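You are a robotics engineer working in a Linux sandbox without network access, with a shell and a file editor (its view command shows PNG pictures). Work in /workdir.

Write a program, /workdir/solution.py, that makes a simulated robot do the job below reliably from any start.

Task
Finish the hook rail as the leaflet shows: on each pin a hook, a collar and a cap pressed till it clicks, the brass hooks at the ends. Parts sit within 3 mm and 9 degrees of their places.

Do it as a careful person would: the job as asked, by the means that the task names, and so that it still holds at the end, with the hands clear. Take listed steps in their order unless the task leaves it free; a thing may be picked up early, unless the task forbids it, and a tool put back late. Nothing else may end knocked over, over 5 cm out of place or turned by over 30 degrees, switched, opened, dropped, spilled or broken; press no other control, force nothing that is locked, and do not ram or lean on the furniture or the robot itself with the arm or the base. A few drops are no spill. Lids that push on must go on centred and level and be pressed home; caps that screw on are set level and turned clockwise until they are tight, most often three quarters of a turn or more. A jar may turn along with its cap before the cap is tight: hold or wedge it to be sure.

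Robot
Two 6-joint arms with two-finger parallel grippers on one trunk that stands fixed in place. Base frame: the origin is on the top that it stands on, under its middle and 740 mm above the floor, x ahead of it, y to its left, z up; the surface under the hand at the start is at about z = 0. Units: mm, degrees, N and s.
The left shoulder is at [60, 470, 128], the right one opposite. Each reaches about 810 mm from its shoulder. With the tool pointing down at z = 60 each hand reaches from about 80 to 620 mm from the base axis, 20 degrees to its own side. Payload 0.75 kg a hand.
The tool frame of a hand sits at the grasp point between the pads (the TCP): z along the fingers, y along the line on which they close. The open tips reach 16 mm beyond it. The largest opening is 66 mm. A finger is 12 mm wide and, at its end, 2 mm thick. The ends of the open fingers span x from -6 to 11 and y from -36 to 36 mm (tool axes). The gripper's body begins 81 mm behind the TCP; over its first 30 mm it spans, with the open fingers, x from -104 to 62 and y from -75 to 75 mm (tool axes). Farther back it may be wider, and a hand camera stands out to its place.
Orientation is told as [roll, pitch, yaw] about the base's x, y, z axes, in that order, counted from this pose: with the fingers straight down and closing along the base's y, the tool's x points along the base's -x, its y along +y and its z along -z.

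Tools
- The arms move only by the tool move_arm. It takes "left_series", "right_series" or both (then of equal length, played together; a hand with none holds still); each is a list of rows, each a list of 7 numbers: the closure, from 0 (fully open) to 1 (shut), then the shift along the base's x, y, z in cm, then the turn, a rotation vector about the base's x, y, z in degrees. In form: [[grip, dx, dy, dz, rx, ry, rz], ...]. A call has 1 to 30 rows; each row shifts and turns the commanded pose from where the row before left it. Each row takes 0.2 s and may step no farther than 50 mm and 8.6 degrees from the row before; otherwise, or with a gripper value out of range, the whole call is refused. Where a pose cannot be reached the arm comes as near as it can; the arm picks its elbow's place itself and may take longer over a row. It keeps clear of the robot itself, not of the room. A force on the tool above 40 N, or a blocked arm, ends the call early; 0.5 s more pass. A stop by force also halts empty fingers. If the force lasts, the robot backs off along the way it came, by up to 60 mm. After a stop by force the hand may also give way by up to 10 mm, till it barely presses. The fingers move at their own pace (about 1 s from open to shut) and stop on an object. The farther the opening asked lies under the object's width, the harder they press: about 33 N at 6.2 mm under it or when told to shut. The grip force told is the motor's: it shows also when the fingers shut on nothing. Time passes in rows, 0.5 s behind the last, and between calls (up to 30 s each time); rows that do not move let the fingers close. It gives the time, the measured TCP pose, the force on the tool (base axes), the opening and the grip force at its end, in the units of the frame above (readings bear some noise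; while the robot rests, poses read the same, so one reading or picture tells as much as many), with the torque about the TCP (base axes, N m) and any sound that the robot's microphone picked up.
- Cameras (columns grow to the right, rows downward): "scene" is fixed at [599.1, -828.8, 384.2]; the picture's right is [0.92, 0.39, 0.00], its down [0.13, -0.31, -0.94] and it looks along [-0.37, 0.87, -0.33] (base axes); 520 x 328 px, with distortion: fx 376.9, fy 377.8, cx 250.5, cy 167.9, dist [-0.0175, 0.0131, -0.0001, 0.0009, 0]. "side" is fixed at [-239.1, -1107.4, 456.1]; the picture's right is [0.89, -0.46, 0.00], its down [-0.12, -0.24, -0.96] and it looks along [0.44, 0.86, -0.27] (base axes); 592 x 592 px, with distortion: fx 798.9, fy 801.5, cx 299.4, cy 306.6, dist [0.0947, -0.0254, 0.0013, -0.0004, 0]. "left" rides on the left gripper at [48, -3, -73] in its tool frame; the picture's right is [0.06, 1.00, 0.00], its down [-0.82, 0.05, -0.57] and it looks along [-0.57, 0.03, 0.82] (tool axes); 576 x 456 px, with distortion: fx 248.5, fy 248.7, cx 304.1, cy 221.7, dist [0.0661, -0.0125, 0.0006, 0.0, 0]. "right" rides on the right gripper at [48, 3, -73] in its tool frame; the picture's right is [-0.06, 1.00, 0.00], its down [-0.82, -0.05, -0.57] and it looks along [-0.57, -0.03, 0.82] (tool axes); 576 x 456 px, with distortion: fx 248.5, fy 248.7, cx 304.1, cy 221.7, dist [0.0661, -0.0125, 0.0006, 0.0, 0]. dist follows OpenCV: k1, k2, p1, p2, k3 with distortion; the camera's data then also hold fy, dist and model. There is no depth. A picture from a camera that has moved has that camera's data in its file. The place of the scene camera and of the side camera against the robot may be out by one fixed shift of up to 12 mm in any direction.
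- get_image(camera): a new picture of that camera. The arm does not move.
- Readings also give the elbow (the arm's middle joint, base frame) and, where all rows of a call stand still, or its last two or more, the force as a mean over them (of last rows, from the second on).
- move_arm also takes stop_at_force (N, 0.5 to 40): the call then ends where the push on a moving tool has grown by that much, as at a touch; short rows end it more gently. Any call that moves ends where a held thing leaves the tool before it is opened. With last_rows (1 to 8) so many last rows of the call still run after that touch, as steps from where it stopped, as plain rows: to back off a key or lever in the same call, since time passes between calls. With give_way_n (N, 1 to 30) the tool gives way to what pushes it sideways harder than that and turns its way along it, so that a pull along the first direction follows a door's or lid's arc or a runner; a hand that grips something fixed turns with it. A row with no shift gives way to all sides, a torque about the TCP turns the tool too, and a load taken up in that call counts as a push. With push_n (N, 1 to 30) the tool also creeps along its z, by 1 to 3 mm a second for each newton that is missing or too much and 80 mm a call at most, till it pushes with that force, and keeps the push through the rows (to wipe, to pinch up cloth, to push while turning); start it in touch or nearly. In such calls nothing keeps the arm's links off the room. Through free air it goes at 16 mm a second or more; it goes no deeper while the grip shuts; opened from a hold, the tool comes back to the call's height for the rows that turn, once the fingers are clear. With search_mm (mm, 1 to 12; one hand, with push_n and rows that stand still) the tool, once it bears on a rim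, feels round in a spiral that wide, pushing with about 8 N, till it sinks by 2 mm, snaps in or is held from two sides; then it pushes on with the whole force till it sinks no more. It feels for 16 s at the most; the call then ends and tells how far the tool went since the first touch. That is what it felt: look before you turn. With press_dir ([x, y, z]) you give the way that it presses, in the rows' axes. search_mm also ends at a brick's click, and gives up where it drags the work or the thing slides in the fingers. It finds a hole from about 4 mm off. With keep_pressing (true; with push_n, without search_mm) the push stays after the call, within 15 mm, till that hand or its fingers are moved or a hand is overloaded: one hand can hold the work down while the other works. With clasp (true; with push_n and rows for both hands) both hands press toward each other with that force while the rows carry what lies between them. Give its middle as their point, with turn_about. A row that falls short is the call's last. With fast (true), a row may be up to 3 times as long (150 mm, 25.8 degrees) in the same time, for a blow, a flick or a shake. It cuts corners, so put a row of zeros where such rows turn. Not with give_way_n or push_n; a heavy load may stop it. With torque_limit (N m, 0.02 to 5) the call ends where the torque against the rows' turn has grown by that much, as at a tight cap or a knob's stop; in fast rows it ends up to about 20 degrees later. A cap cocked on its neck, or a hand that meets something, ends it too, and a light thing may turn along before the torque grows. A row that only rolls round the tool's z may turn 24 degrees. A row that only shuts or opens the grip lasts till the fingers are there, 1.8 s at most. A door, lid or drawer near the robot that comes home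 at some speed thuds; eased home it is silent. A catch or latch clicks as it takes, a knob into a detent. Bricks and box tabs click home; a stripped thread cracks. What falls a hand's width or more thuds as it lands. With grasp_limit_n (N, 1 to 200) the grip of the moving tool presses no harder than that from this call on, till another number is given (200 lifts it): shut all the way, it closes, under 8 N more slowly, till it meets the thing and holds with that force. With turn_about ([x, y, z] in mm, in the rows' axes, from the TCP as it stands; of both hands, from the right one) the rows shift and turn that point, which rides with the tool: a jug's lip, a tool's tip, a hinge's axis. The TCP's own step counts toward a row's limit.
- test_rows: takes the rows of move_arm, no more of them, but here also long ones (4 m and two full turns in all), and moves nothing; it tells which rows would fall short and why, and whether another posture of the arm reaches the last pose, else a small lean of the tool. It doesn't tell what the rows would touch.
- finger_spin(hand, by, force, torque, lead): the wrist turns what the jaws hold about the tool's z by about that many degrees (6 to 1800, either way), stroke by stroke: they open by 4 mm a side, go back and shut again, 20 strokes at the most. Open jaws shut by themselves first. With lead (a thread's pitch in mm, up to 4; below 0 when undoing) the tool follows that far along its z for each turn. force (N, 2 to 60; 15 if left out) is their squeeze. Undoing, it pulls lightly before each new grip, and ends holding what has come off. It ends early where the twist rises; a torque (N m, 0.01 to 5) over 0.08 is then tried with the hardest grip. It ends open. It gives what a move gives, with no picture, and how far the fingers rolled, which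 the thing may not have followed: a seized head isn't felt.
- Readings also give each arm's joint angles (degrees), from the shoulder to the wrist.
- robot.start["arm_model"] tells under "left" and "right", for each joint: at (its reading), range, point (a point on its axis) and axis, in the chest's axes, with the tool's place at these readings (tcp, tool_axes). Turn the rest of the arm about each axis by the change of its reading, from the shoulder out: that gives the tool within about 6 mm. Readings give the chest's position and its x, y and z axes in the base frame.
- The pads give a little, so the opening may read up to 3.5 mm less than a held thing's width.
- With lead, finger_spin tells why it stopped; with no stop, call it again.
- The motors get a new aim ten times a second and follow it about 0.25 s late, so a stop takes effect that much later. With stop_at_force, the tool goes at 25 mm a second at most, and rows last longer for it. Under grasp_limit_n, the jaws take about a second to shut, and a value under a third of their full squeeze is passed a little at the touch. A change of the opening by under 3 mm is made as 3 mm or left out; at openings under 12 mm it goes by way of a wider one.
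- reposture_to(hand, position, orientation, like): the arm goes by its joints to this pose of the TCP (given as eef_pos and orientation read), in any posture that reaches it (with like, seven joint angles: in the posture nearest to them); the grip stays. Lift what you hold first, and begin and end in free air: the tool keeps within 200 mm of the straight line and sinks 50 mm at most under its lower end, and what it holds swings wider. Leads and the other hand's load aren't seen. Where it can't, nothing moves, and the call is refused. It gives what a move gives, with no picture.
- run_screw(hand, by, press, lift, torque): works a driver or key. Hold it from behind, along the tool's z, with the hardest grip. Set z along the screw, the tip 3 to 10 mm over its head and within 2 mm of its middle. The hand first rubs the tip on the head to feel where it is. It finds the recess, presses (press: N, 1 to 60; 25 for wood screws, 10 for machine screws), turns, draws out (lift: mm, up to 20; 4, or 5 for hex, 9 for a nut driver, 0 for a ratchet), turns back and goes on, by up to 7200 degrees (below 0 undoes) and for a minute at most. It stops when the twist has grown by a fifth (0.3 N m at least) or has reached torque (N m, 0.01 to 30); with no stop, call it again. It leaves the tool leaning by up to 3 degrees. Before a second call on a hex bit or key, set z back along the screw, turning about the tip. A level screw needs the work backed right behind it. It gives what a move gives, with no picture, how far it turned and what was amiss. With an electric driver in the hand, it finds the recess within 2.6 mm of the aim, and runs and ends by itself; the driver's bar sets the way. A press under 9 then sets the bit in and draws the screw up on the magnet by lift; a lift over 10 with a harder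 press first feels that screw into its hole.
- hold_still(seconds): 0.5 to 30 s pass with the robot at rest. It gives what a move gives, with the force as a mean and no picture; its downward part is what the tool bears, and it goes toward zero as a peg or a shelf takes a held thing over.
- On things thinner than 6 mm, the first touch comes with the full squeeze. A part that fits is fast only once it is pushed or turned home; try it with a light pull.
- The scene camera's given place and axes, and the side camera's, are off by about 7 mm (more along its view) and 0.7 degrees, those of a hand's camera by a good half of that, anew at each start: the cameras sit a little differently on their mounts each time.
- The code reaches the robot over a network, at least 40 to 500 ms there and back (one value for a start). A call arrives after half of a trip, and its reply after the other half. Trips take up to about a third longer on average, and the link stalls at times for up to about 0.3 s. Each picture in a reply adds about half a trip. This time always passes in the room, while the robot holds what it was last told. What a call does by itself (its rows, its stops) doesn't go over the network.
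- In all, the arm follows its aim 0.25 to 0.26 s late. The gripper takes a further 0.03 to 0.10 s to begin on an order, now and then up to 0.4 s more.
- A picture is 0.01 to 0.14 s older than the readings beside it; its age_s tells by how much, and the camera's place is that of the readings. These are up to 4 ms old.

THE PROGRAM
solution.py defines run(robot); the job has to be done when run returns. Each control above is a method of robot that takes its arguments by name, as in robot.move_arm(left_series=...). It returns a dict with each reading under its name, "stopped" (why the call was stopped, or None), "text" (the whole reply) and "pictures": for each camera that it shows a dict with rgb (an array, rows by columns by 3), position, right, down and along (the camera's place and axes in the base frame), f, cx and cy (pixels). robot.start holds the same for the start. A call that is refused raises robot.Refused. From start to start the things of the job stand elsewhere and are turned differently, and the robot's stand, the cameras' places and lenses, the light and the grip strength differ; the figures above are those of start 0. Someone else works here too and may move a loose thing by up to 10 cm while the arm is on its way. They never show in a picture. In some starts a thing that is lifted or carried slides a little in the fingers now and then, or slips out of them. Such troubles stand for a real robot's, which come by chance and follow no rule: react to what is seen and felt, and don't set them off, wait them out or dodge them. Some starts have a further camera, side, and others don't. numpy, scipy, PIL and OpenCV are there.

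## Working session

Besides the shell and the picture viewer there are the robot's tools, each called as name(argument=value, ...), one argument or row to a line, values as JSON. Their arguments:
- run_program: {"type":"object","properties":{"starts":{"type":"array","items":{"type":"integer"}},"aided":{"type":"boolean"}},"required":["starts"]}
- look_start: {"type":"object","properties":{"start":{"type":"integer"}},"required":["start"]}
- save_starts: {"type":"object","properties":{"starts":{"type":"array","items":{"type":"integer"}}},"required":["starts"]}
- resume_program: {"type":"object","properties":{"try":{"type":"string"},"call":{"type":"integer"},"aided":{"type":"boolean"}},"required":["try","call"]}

Start 0 reads:
time_s: 0.0
left_eef_pos: [346.5, 76.1, 230.7]
left_orientation: [0.7, 0.5, 0.0]
left_contact_force: [0.6, 0.0, 0.0]
left_wrist_torque: [0.03, -0.01, 0.02]
left_finger_gap: 66.0
left_grip_force: 0.1
left_joint angles: [54.0, 29.3, 0.0, 47.3, 0.0, 104.4, 53.9]
left_elbow: [177.0, 309.2, 361.1]
right_eef_pos: [294.7, -197.2, 268.5]
right_orientation: [-0.3, 0.3, 0.1]
right_contact_force: [-0.5, 0.4, 0.2]
right_wrist_torque: [0.02, 0.0, 0.0]
right_finger_gap: 66.0
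right_grip_force: 0.2
right_joint angles: [49.2, 0.9, 0.0, 81.3, 0.1, 98.3, 49.1]
right_elbow: [102.0, -420.9, 427.0]
chest position: [0.0, 0.2, 128.1]
chest axes: [[1.0, 0.0004, 0.0], [-0.0004, 1.0, 0.0], [0.0, 0.0, 1.0]]
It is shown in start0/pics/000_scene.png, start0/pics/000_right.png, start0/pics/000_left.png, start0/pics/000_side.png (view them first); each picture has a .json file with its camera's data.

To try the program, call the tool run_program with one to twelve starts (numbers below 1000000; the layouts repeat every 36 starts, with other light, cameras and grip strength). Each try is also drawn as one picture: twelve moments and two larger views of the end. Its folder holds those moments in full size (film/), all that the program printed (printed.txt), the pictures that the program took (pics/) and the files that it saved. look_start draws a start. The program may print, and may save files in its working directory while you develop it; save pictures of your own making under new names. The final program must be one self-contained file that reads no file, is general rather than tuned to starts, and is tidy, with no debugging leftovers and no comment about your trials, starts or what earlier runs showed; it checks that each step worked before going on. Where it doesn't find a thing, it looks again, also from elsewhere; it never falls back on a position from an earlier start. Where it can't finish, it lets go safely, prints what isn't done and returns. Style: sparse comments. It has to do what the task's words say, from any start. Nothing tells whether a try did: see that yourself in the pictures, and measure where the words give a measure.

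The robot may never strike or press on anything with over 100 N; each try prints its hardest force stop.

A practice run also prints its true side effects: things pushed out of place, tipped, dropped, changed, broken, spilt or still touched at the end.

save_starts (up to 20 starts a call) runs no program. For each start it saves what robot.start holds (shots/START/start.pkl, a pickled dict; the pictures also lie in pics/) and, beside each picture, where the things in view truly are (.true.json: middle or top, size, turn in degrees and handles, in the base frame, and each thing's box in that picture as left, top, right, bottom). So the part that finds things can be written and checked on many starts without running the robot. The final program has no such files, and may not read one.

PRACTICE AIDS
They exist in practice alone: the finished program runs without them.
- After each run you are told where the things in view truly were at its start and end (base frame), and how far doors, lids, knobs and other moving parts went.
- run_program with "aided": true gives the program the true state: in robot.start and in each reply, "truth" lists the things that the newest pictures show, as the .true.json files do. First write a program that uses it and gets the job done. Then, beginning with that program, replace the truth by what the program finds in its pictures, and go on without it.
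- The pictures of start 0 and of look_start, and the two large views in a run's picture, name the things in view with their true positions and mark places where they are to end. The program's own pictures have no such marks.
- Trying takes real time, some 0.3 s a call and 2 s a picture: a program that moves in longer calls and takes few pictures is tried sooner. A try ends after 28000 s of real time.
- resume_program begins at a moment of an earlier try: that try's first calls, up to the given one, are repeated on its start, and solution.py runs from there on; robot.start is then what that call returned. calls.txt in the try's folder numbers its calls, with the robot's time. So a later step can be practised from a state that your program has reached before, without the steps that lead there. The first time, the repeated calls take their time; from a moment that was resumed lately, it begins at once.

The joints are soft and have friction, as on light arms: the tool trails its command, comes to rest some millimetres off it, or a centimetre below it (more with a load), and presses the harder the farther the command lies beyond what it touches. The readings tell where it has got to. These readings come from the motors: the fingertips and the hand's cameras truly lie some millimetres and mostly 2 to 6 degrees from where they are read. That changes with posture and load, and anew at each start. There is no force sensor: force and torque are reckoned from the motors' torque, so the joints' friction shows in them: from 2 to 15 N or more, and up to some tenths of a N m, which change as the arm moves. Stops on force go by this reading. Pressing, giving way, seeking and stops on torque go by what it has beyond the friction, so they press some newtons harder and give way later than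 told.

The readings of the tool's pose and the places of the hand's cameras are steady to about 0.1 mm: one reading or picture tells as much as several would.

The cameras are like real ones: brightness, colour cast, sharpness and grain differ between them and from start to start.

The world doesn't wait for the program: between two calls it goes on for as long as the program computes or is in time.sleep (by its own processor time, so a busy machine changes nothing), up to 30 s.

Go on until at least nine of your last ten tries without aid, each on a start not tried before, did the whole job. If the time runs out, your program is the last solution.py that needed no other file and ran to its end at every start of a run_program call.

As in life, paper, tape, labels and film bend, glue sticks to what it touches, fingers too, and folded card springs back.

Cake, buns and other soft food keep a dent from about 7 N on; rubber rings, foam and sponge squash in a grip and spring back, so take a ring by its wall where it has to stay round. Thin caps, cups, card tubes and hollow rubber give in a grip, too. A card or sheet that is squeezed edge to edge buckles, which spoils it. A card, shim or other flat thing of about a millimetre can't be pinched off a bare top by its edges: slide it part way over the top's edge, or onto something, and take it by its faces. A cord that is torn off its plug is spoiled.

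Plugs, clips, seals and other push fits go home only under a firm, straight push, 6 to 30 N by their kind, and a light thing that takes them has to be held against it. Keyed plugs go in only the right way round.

```bash
cd /workdir; ls -laR . | head -50; cat start0/pics/*.json; nproc; free -g; python3 -c "import cv2, scipy, numpy; print(cv2.__version__, scipy.__version__, numpy.__version__)"
```

```text
.:
total 16
drwxr-xr-x  4 agent agent 4096 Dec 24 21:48 .
drwxr-xr-x 22 root  root  4096 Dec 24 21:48 ..
drwxr-xr-x  2 agent agent 4096 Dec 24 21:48 pics
drwxr-xr-x  3 agent agent 4096 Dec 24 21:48 start0

./pics:
total 8
drwxr-xr-x 2 agent agent 4096 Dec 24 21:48 .
drwxr-xr-x 4 agent agent 4096 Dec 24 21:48 ..

./start0:
total 12
drwxr-xr-x 3 agent agent 4096 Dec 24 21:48 .
drwxr-xr-x 4 agent agent 4096 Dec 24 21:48 ..
drwxr-xr-x 2 agent agent 4096 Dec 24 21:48 pics

./start0/pics:
total 1464
drwxr-xr-x 2 agent agent   4096 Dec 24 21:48 .
drwxr-xr-x 3 agent agent   4096 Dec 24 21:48 ..
-rw-r--r-- 1 agent agent    268 Jan  1  1970 000_left.json
-rw-r--r-- 1 agent agent 371482 Jan  1  1970 000_left.png
-rw-r--r-- 1 agent agent    273 Jan  1  1970 000_right.json
-rw-r--r-- 1 agent agent 337749 Jan  1  1970 000_right.png
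-rw-r--r-- 1 agent agent    273 Jan  1  1970 000_scene.json
-rw-r--r-- 1 agent agent 288538 Jan  1  1970 000_scene.png
-rw-r--r-- 1 agent agent    276 Jan  1  1970 000_side.json
-rw-r--r-- 1 agent agent 469666 Jan  1  1970 000_side.png
{"position": [300.2, 71.6, 303.4], "right": [-0.058, 0.9982, 0.0122], "down": [0.8223, 0.0408, 0.5675], "along": [0.5661, 0.0429, -0.8233], "f": 248.5, "cx": 304.1, "cy": 221.7, "fy": 248.7, "dist": [0.0661, -0.0125, 0.0006, 0.0, 0], "model": "radial", "age_s": 0.033}{"position": [247.8, -193.8, 341.5], "right": [0.0587, 0.9982, -0.0068], "down": [0.8203, -0.0443, 0.5702], "along": [0.5689, -0.0391, -0.8214], "f": 248.5, "cx": 304.1, "cy": 221.7, "fy": 248.7, "dist": [0.0661, -0.0125, 0.0006, 0.0, 0], "model": "radial", "age_s": 0.031}{"position": [599.1, -828.8, 384.2], "right": [0.9214, 0.3887, 0.0], "down": [0.1302, -0.3086, -0.9423], "along": [-0.3663, 0.8682, -0.3349], "f": 376.9, "cx": 250.5, "cy": 167.9, "fy": 377.8, "dist": [-0.0175, 0.0131, -0.0001, 0.0009, 0], "model": "radial", "age_s": 0.04}{"position": [-239.1, -1107.4, 456.1], "right": [0.8902, -0.4556, 0.0], "down": [-0.123, -0.2404, -0.9628], "along": [0.4387, 0.8571, -0.2701], "f": 798.9, "cx": 299.4, "cy": 306.6, "fy": 801.5, "dist": [0.0947, -0.0254, 0.0013, -0.0004, 0], "model": "radial", "age_s": 0.023}2
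               total        used        free      shared  buff/cache   available
Mem:               3           0           3           0           0           3
Swap:              0           0           0
4.12.0 1.16.1 2.3.5
```

View /workdir/start0/pics/000_scene.png

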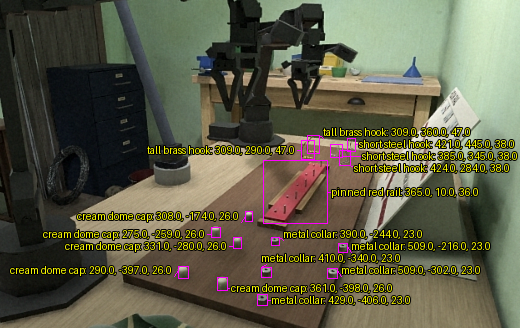

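View /workdir/start0/pics/000_right.png

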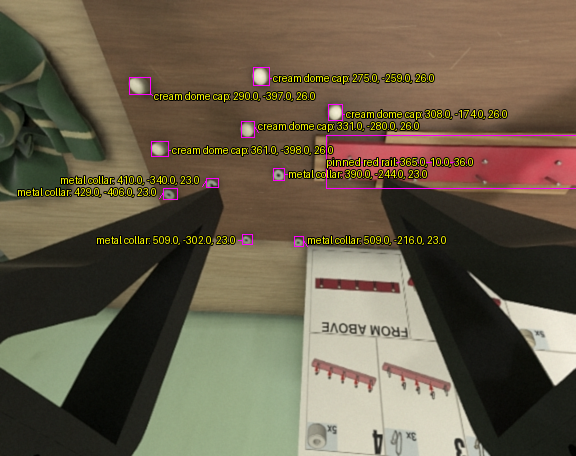

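View /workdir/start0/pics/000_left.png

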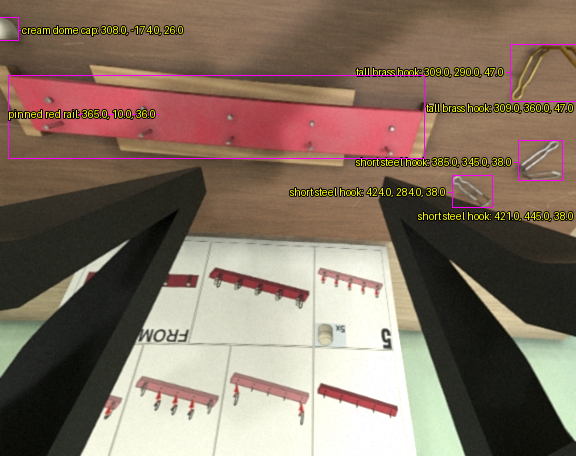

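View /workdir/start0/pics/000_side.png

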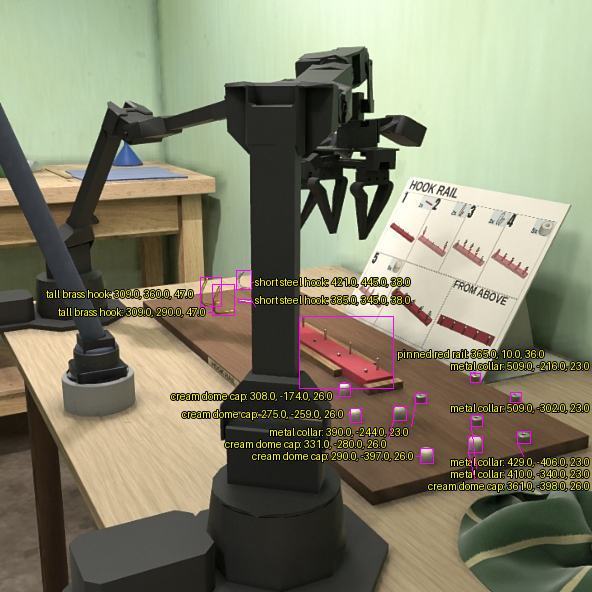

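save_starts(
  starts=[0,1,2,3,4,5,6,7,8,9,10,11,12,13,14,15,16,17,18,19],
)

```text
shots/0: start.pkl, pics/000_scene.true.json, pics/000_right.true.json, pics/000_left.true.json, pics/000_side.true.json
shots/1: start.pkl, pics/000_scene.true.json, pics/000_right.true.json, pics/000_left.true.json, pics/000_side.true.json
shots/2: start.pkl, pics/000_scene.true.json, pics/000_right.true.json, pics/000_left.true.json, pics/000_side.true.json
shots/3: start.pkl, pics/000_scene.true.json, pics/000_right.true.json, pics/000_left.true.json, pics/000_side.true.json
shots/4: start.pkl, pics/000_scene.true.json, pics/000_right.true.json, pics/000_left.true.json, pics/000_side.true.json
shots/5: start.pkl, pics/000_scene.true.json, pics/000_right.true.json, pics/000_left.true.json, pics/000_side.true.json
shots/6: start.pkl, pics/000_scene.true.json, pics/000_right.true.json, pics/000_left.true.json, pics/000_side.true.json
shots/7: start.pkl, pics/000_scene.true.json, pics/000_right.true.json, pics/000_left.true.json, pics/000_side.true.json
shots/8: start.pkl, pics/000_scene.true.json, pics/000_right.true.json, pics/000_left.true.json, pics/000_side.true.json
shots/9: start.pkl, pics/000_scene.true.json, pics/000_right.true.json, pics/000_left.true.json, pics/000_side.true.json
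shots/10: start.pkl, pics/000_scene.true.json, pics/000_right.true.json, pics/000_left.true.json, pics/000_side.true.json
shots/11: start.pkl, pics/000_scene.true.json, pics/000_right.true.json, pics/000_left.true.json, pics/000_side.true.json
shots/12: start.pkl, pics/000_scene.true.json, pics/000_right.true.json, pics/000_left.true.json, pics/000_side.true.json
shots/13: start.pkl, pics/000_scene.true.json, pics/000_right.true.json, pics/000_left.true.json, pics/000_side.true.json
shots/14: start.pkl, pics/000_scene.true.json, pics/000_right.true.json, pics/000_left.true.json, pics/000_side.true.json
shots/15: start.pkl, pics/000_scene.true.json, pics/000_right.true.json, pics/000_left.true.json, pics/000_side.true.json
shots/16: start.pkl, pics/000_scene.true.json, pics/000_right.true.json, pics/000_left.true.json, pics/000_side.true.json
shots/17: start.pkl, pics/000_scene.true.json, pics/000_right.true.json, pics/000_left.true.json, pics/000_side.true.json
shots/18: start.pkl, pics/000_scene.true.json, pics/000_right.true.json, pics/000_left.true.json, pics/000_side.true.json
shots/19: start.pkl, pics/000_scene.true.json, pics/000_right.true.json, pics/000_left.true.json, pics/000_side.true.json
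```

save_starts(
  starts=[20,21,22,23,24,25,26,27,28,29,30,31,32,33,34,35],
)

```text
shots/20: start.pkl, pics/000_scene.true.json, pics/000_right.true.json, pics/000_left.true.json, pics/000_side.true.json
shots/21: start.pkl, pics/000_scene.true.json, pics/000_right.true.json, pics/000_left.true.json, pics/000_side.true.json
shots/22: start.pkl, pics/000_scene.true.json, pics/000_right.true.json, pics/000_left.true.json, pics/000_side.true.json
shots/23: start.pkl, pics/000_scene.true.json, pics/000_right.true.json, pics/000_left.true.json, pics/000_side.true.json
shots/24: start.pkl, pics/000_scene.true.json, pics/000_right.true.json, pics/000_left.true.json, pics/000_side.true.json
shots/25: start.pkl, pics/000_scene.true.json, pics/000_right.true.json, pics/000_left.true.json, pics/000_side.true.json
shots/26: start.pkl, pics/000_scene.true.json, pics/000_right.true.json, pics/000_left.true.json, pics/000_side.true.json
shots/27: start.pkl, pics/000_scene.true.json, pics/000_right.true.json, pics/000_left.true.json, pics/000_side.true.json
shots/28: start.pkl, pics/000_scene.true.json, pics/000_right.true.json, pics/000_left.true.json, pics/000_side.true.json
shots/29: start.pkl, pics/000_scene.true.json, pics/000_right.true.json, pics/000_left.true.json, pics/000_side.true.json
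shots/30: start.pkl, pics/000_scene.true.json, pics/000_right.true.json, pics/000_left.true.json, pics/000_side.true.json
shots/31: start.pkl, pics/000_scene.true.json, pics/000_right.true.json, pics/000_left.true.json, pics/000_side.true.json
shots/32: start.pkl, pics/000_scene.true.json, pics/000_right.true.json, pics/000_left.true.json, pics/000_side.true.json
shots/33: start.pkl, pics/000_scene.true.json, pics/000_right.true.json, pics/000_left.true.json, pics/000_side.true.json
shots/34: start.pkl, pics/000_scene.true.json, pics/000_right.true.json, pics/000_left.true.json, pics/000_side.true.json
shots/35: start.pkl, pics/000_scene.true.json, pics/000_right.true.json, pics/000_left.true.json, pics/000_side.true.json
```

```bash
cd /workdir; ls -la shots/0 shots/0/pics; cat shots/0/pics/000_scene.true.json; echo; python3 -c "
import pickle
s=pickle.load(open('shots/0/start.pkl','rb'))
for k,v in s.items():
    if k=='pictures':
        for c,p in v.items(): print(c,{a:(b if a!='rgb' else b.shape) for a,b in p.items()})
    else: print(k,':',v)
"
```

```text
shots/0:
total 3084
drwxr-xr-x  3 agent agent    4096 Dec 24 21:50 .
drwxr-xr-x 38 agent agent    4096 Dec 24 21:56 ..
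drwxr-xr-x  2 agent agent    4096 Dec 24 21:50 pics
-rw-r--r--  1 agent agent 3144483 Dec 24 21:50 start.pkl

shots/0/pics:
total 1468
drwxr-xr-x 2 agent agent   4096 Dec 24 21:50 .
drwxr-xr-x 3 agent agent   4096 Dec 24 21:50 ..
-rw-r--r-- 1 agent agent    268 Jan  1  1970 000_left.json
-rw-r--r-- 1 agent agent 380403 Jan  1  1970 000_left.png
-rw-r--r-- 1 agent agent   2481 Jan  1  1970 000_left.true.json
-rw-r--r-- 1 agent agent    273 Jan  1  1970 000_right.json
-rw-r--r-- 1 agent agent 334214 Jan  1  1970 000_right.png
-rw-r--r-- 1 agent agent   2602 Jan  1  1970 000_right.true.json
-rw-r--r-- 1 agent agent    273 Jan  1  1970 000_scene.json
-rw-r--r-- 1 agent agent 278367 Jan  1  1970 000_scene.png
-rw-r--r-- 1 agent agent   2751 Jan  1  1970 000_scene.true.json
-rw-r--r-- 1 agent agent    276 Jan  1  1970 000_side.json
-rw-r--r-- 1 agent agent 466025 Jan  1  1970 000_side.png
-rw-r--r-- 1 agent agent   2722 Jan  1  1970 000_side.true.json
{"time_s": 0.0, "things": [{"name": "tall brass hook", "centre": [309.0, 360.0, 47.0], "size": [13.0, 45.0, 59.0], "yaw": -90.0, "tilt": 0, "foot_top_z": [18.0, 76.0], "box": [307, 135, 319, 153]}, {"name": "metal collar", "centre": [509.0, -216.0, 23.0], "size": [15.0, 15.0, 9.0], "yaw": 174.0, "tilt": 0, "foot_top_z": [18.0, 27.0], "box": [338, 243, 347, 252]}, {"name": "short steel hook", "centre": [421.0, 445.0, 38.0], "size": [13.0, 45.0, 41.0], "yaw": -147.0, "tilt": 0, "foot_top_z": [18.0, 58.0], "box": [347, 138, 355, 151]}, {"name": "metal collar", "centre": [509.0, -302.0, 23.0], "size": [15.0, 15.0, 9.0], "yaw": -18.0, "tilt": 0, "foot_top_z": [18.0, 27.0], "box": [327, 268, 337, 278]}, {"name": "short steel hook", "centre": [385.0, 345.0, 38.0], "size": [13.0, 45.0, 41.0], "yaw": 57.0, "tilt": 0, "foot_top_z": [18.0,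 58.0], "box": [330, 144, 342, 157]}, {"name": "metal collar", "centre": [429.0, -406.0, 23.0], "size": [15.0, 15.0, 9.0], "yaw": -114.0, "tilt": 0, "foot_top_z": [18.0, 27.0], "box": [257, 294, 267, 305]}, {"name": "short steel hook", "centre": [424.0, 284.0, 38.0], "size": [13.0, 45.0, 41.0], "yaw": 150.0, "tilt": 0, "foot_top_z": [18.0, 58.0], "box": [339, 150, 350, 165]}, {"name": "metal collar", "centre": [390.0, -244.0, 23.0], "size": [15.0, 15.0, 9.0], "yaw": -166.0, "tilt": 0, "foot_top_z": [18.0, 27.0], "box": [271, 237, 279, 245]}, {"name": "tall brass hook", "centre": [309.0, 290.0, 47.0], "size": [13.0, 45.0, 59.0], "yaw": -90.0, "tilt": 0, "foot_top_z": [18.0, 76.0], "box": [301, 140, 314, 159]}, {"name": "metal collar", "centre": [410.0, -340.0, 23.0], "size": [15.0, 15.0, 9.0], "yaw": -90.0, "tilt": 0, "foot_top_z": [18.0, 27.0], "box": [261, 267, 271, 277]}, {"name": "cream dome cap", "centre": [308.0, -174.0, 26.0], "size": [15.0, 15.0, 16.0], "yaw": 98.0, "tilt": 0, "foot_top_z": [18.0, 34.0], "box": [245, 211, 252, 221]}, {"name": "cream dome cap", "centre": [331.0, -280.0, 26.0], "size": [15.0, 15.0, 16.0], "yaw": -81.0, "tilt": 0, "foot_top_z": [18.0, 34.0], "box": [233, 237, 241, 248]}, {"name": "cream dome cap", "centre": [361.0, -398.0, 26.0], "size": [15.0, 15.0, 16.0], "yaw": -16.0, "tilt": 0, "foot_top_z": [18.0, 34.0], "box": [217, 277, 227, 290]}, {"name": "cream dome cap", "centre": [275.0, -259.0, 26.0], "size": [15.0, 15.0, 16.0], "yaw": 14.0, "tilt": 0, "foot_top_z": [18.0, 34.0], "box": [211, 227, 220, 237]}, {"name": "cream dome cap", "centre": [290.0, -397.0, 26.0], "size": [15.0, 15.0, 16.0], "yaw": 171.0, "tilt": 0, "foot_top_z": [18.0, 34.0], "box": [178, 266, 188, 278]}, {"name": "pinned red rail", "centre": [365.0, 10.0, 36.0], "size":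 [379.0, 46.0, 36.0], "yaw": -90.0, "tilt": 0, "foot_top_z": [18.0, 55.0], "box": [263, 160, 327, 223]}]}
stopped : None
text : time_s: 0.0
left_eef_pos: [346.5, 76.1, 230.7]
left_orientation: [0.7, 0.5, 0.0]
left_contact_force: [0.6, 0.0, 0.0]
left_wrist_torque: [0.03, -0.01, 0.02]
left_finger_gap: 66.0
left_grip_force: 0.1
left_joint angles: [54.0, 29.3, 0.0, 47.3, 0.0, 104.4, 53.9]
left_elbow: [177.0, 309.2, 361.1]
right_eef_pos: [294.7, -197.2, 268.5]
right_orientation: [-0.3, 0.3, 0.1]
right_contact_force: [-0.5, 0.4, 0.2]
right_wrist_torque: [0.02, 0.0, 0.0]
right_finger_gap: 66.0
right_grip_force: 0.2
right_joint angles: [49.2, 0.9, 0.0, 81.3, 0.1, 98.3, 49.1]
right_elbow: [102.0, -420.9, 427.0]
chest position: [0.0, 0.2, 128.1]
chest axes: [[1.0, 0.0004, 0.0], [-0.0004, 1.0, 0.0], [0.0, 0.0, 1.0]]
time_s : 0.0
left_eef_pos : [346.5, 76.1, 230.7]
left_orientation : [0.7, 0.5, 0.0]
left_contact_force : [0.6, 0.0, 0.0]
left_wrist_torque : [0.03, -0.01, 0.02]
left_finger_gap : 66.0
left_grip_force : 0.1
left_joint angles : [54.0, 29.3, 0.0, 47.3, 0.0, 104.4, 53.9]
left_elbow : [177.0, 309.2, 361.1]
right_eef_pos : [294.7, -197.2, 268.5]
right_orientation : [-0.3, 0.3, 0.1]
right_contact_force : [-0.5, 0.4, 0.2]
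right_wrist_torque : [0.02, 0.0, 0.0]
right_finger_gap : 66.0
right_grip_force : 0.2
right_joint angles : [49.2, 0.9, 0.0, 81.3, 0.1, 98.3, 49.1]
right_elbow : [102.0, -420.9, 427.0]
chest position : [0.0, 0.2, 128.1]
chest axes : [[1.0, 0.0004, 0.0], [-0.0004, 1.0, 0.0], [0.0, 0.0, 1.0]]
scene {'position': array([ 599.1, -828.8,  384.2]), 'right': array([0.9214, 0.3887, 0.    ]), 'down': array([ 0.1302, -0.3086, -0.9423]), 'along': array([-0.3663,  0.8682, -0.3349]), 'f': 376.9, 'cx': 250.5, 'cy': 167.9, 'fy': 377.8, 'dist': array([-0.0175,  0.0131, -0.0001,  0.0009,  0.    ]), 'model': 'radial', 'age_s': 0.04, 'rgb': (328, 520, 3)}
right {'position': array([ 247.8, -193.8,  341.5]), 'right': array([ 0.0587,  0.9982, -0.0068]), 'down': array([ 0.8203, -0.0443,  0.5702]), 'along': array([ 0.5689, -0.0391, -0.8214]), 'f': 248.5, 'cx': 304.1, 'cy': 221.7, 'fy': 248.7, 'dist': array([ 0.0661, -0.0125,  0.0006,  0.    ,  0.    ]), 'model': 'radial', 'age_s': 0.031, 'rgb': (456, 576, 3)}
left {'position': array([300.2,  71.6, 303.4]), 'right': array([-0.058 ,  0.9982,  0.0122]), 'down': array([0.8223, 0.0408, 0.5675]), 'along': array([ 0.5661,  0.0429, -0.8233]), 'f': 248.5, 'cx': 304.1, 'cy': 221.7, 'fy': 248.7, 'dist': array([ 0.0661, -0.0125,  0.0006,  0.    ,  0.    ]), 'model': 'radial', 'age_s': 0.033, 'rgb': (456, 576, 3)}
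side {'position': array([ -239.1, -1107.4,   456.1]), 'right': array([ 0.8902, -0.4556,  0.    ]), 'down': array([-0.123 , -0.2404, -0.9628]), 'along': array([ 0.4387,  0.8571, -0.2701]), 'f': 798.9, 'cx': 299.4, 'cy': 306.6, 'fy': 801.5, 'dist': array([ 0.0947, -0.0254,  0.0013, -0.0004,  0.    ]), 'model': 'radial', 'age_s': 0.023, 'rgb': (592, 592, 3)}
arm_model : {'left': {'at': [53.99, 29.26, 0.0, 47.3, 0.04, 104.37, 53.91], 'range': [[-175.0, 175.0], [-104.0, 70.0], [0.0, 0.0], [2.0, 178.0], [-175.0, 175.0], [-105.0, 126.0], [-175.0, 175.0]], 'point': [[60.0, 470.0, -48.0], [60.0, 470.0, 0.0], [60.0, 470.0, 0.0], [176.8, 309.4, 232.6], [291.2, 152.0, 279.1], [348.3, 73.3, 302.3], [347.3, 74.7, 197.6]], 'axis': [[0.0, 0.0, -1.0], [0.8089, 0.588, 0.0], [0.0, 0.0, 0.0], [0.8089, 0.588, 0.0], [-0.5719, 0.7867, -0.2324], [0.809, 0.5879, -0.0006], [0.0101, -0.0128, 0.9999]], 'slides': [False, False, False, False, False, False, False], 'tcp': [346.4, 75.9, 102.6], 'tool_axes': [[-1.0, 0.0006, 0.0093], [0.0007, 0.9999, 0.0128], [-0.0093, 0.0128, -0.9999]]}, 'right': {'at': [49.25, 0.89, 0.0, 81.25, 0.1, 98.35, 49.11], 'range': [[-175.0, 175.0], [-104.0, 70.0], [0.0, 0.0], [2.0, 178.0], [-175.0, 175.0], [-105.0, 126.0], [-175.0, 175.0]], 'point': [[60.0, -470.0, -48.0], [60.0, -470.0, 0.0], [60.0, -470.0, 0.0], [101.9, -421.4, 299.1], [231.2, -271.3, 326.4], [295.9, -196.3, 340.1], [295.2, -196.8, 235.4]], 'axis': [[0.0, 0.0, 1.0], [-0.7575, 0.6528, 0.0], [0.0, 0.0, 0.0], [-0.7575, 0.6528, 0.0], [0.6467, 0.7504, 0.1368], [-0.7577, 0.6526, 0.0017], [-0.0068, -0.0053, -1.0]], 'slides': [False, False, False, False, False, False, False], 'tcp': [294.6, -197.3, 140.4], 'tool_axes': [[-1.0, -0.0018, 0.006], [-0.0018, 1.0, -0.0053], [-0.006, -0.0053, -1.0]]}}
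```

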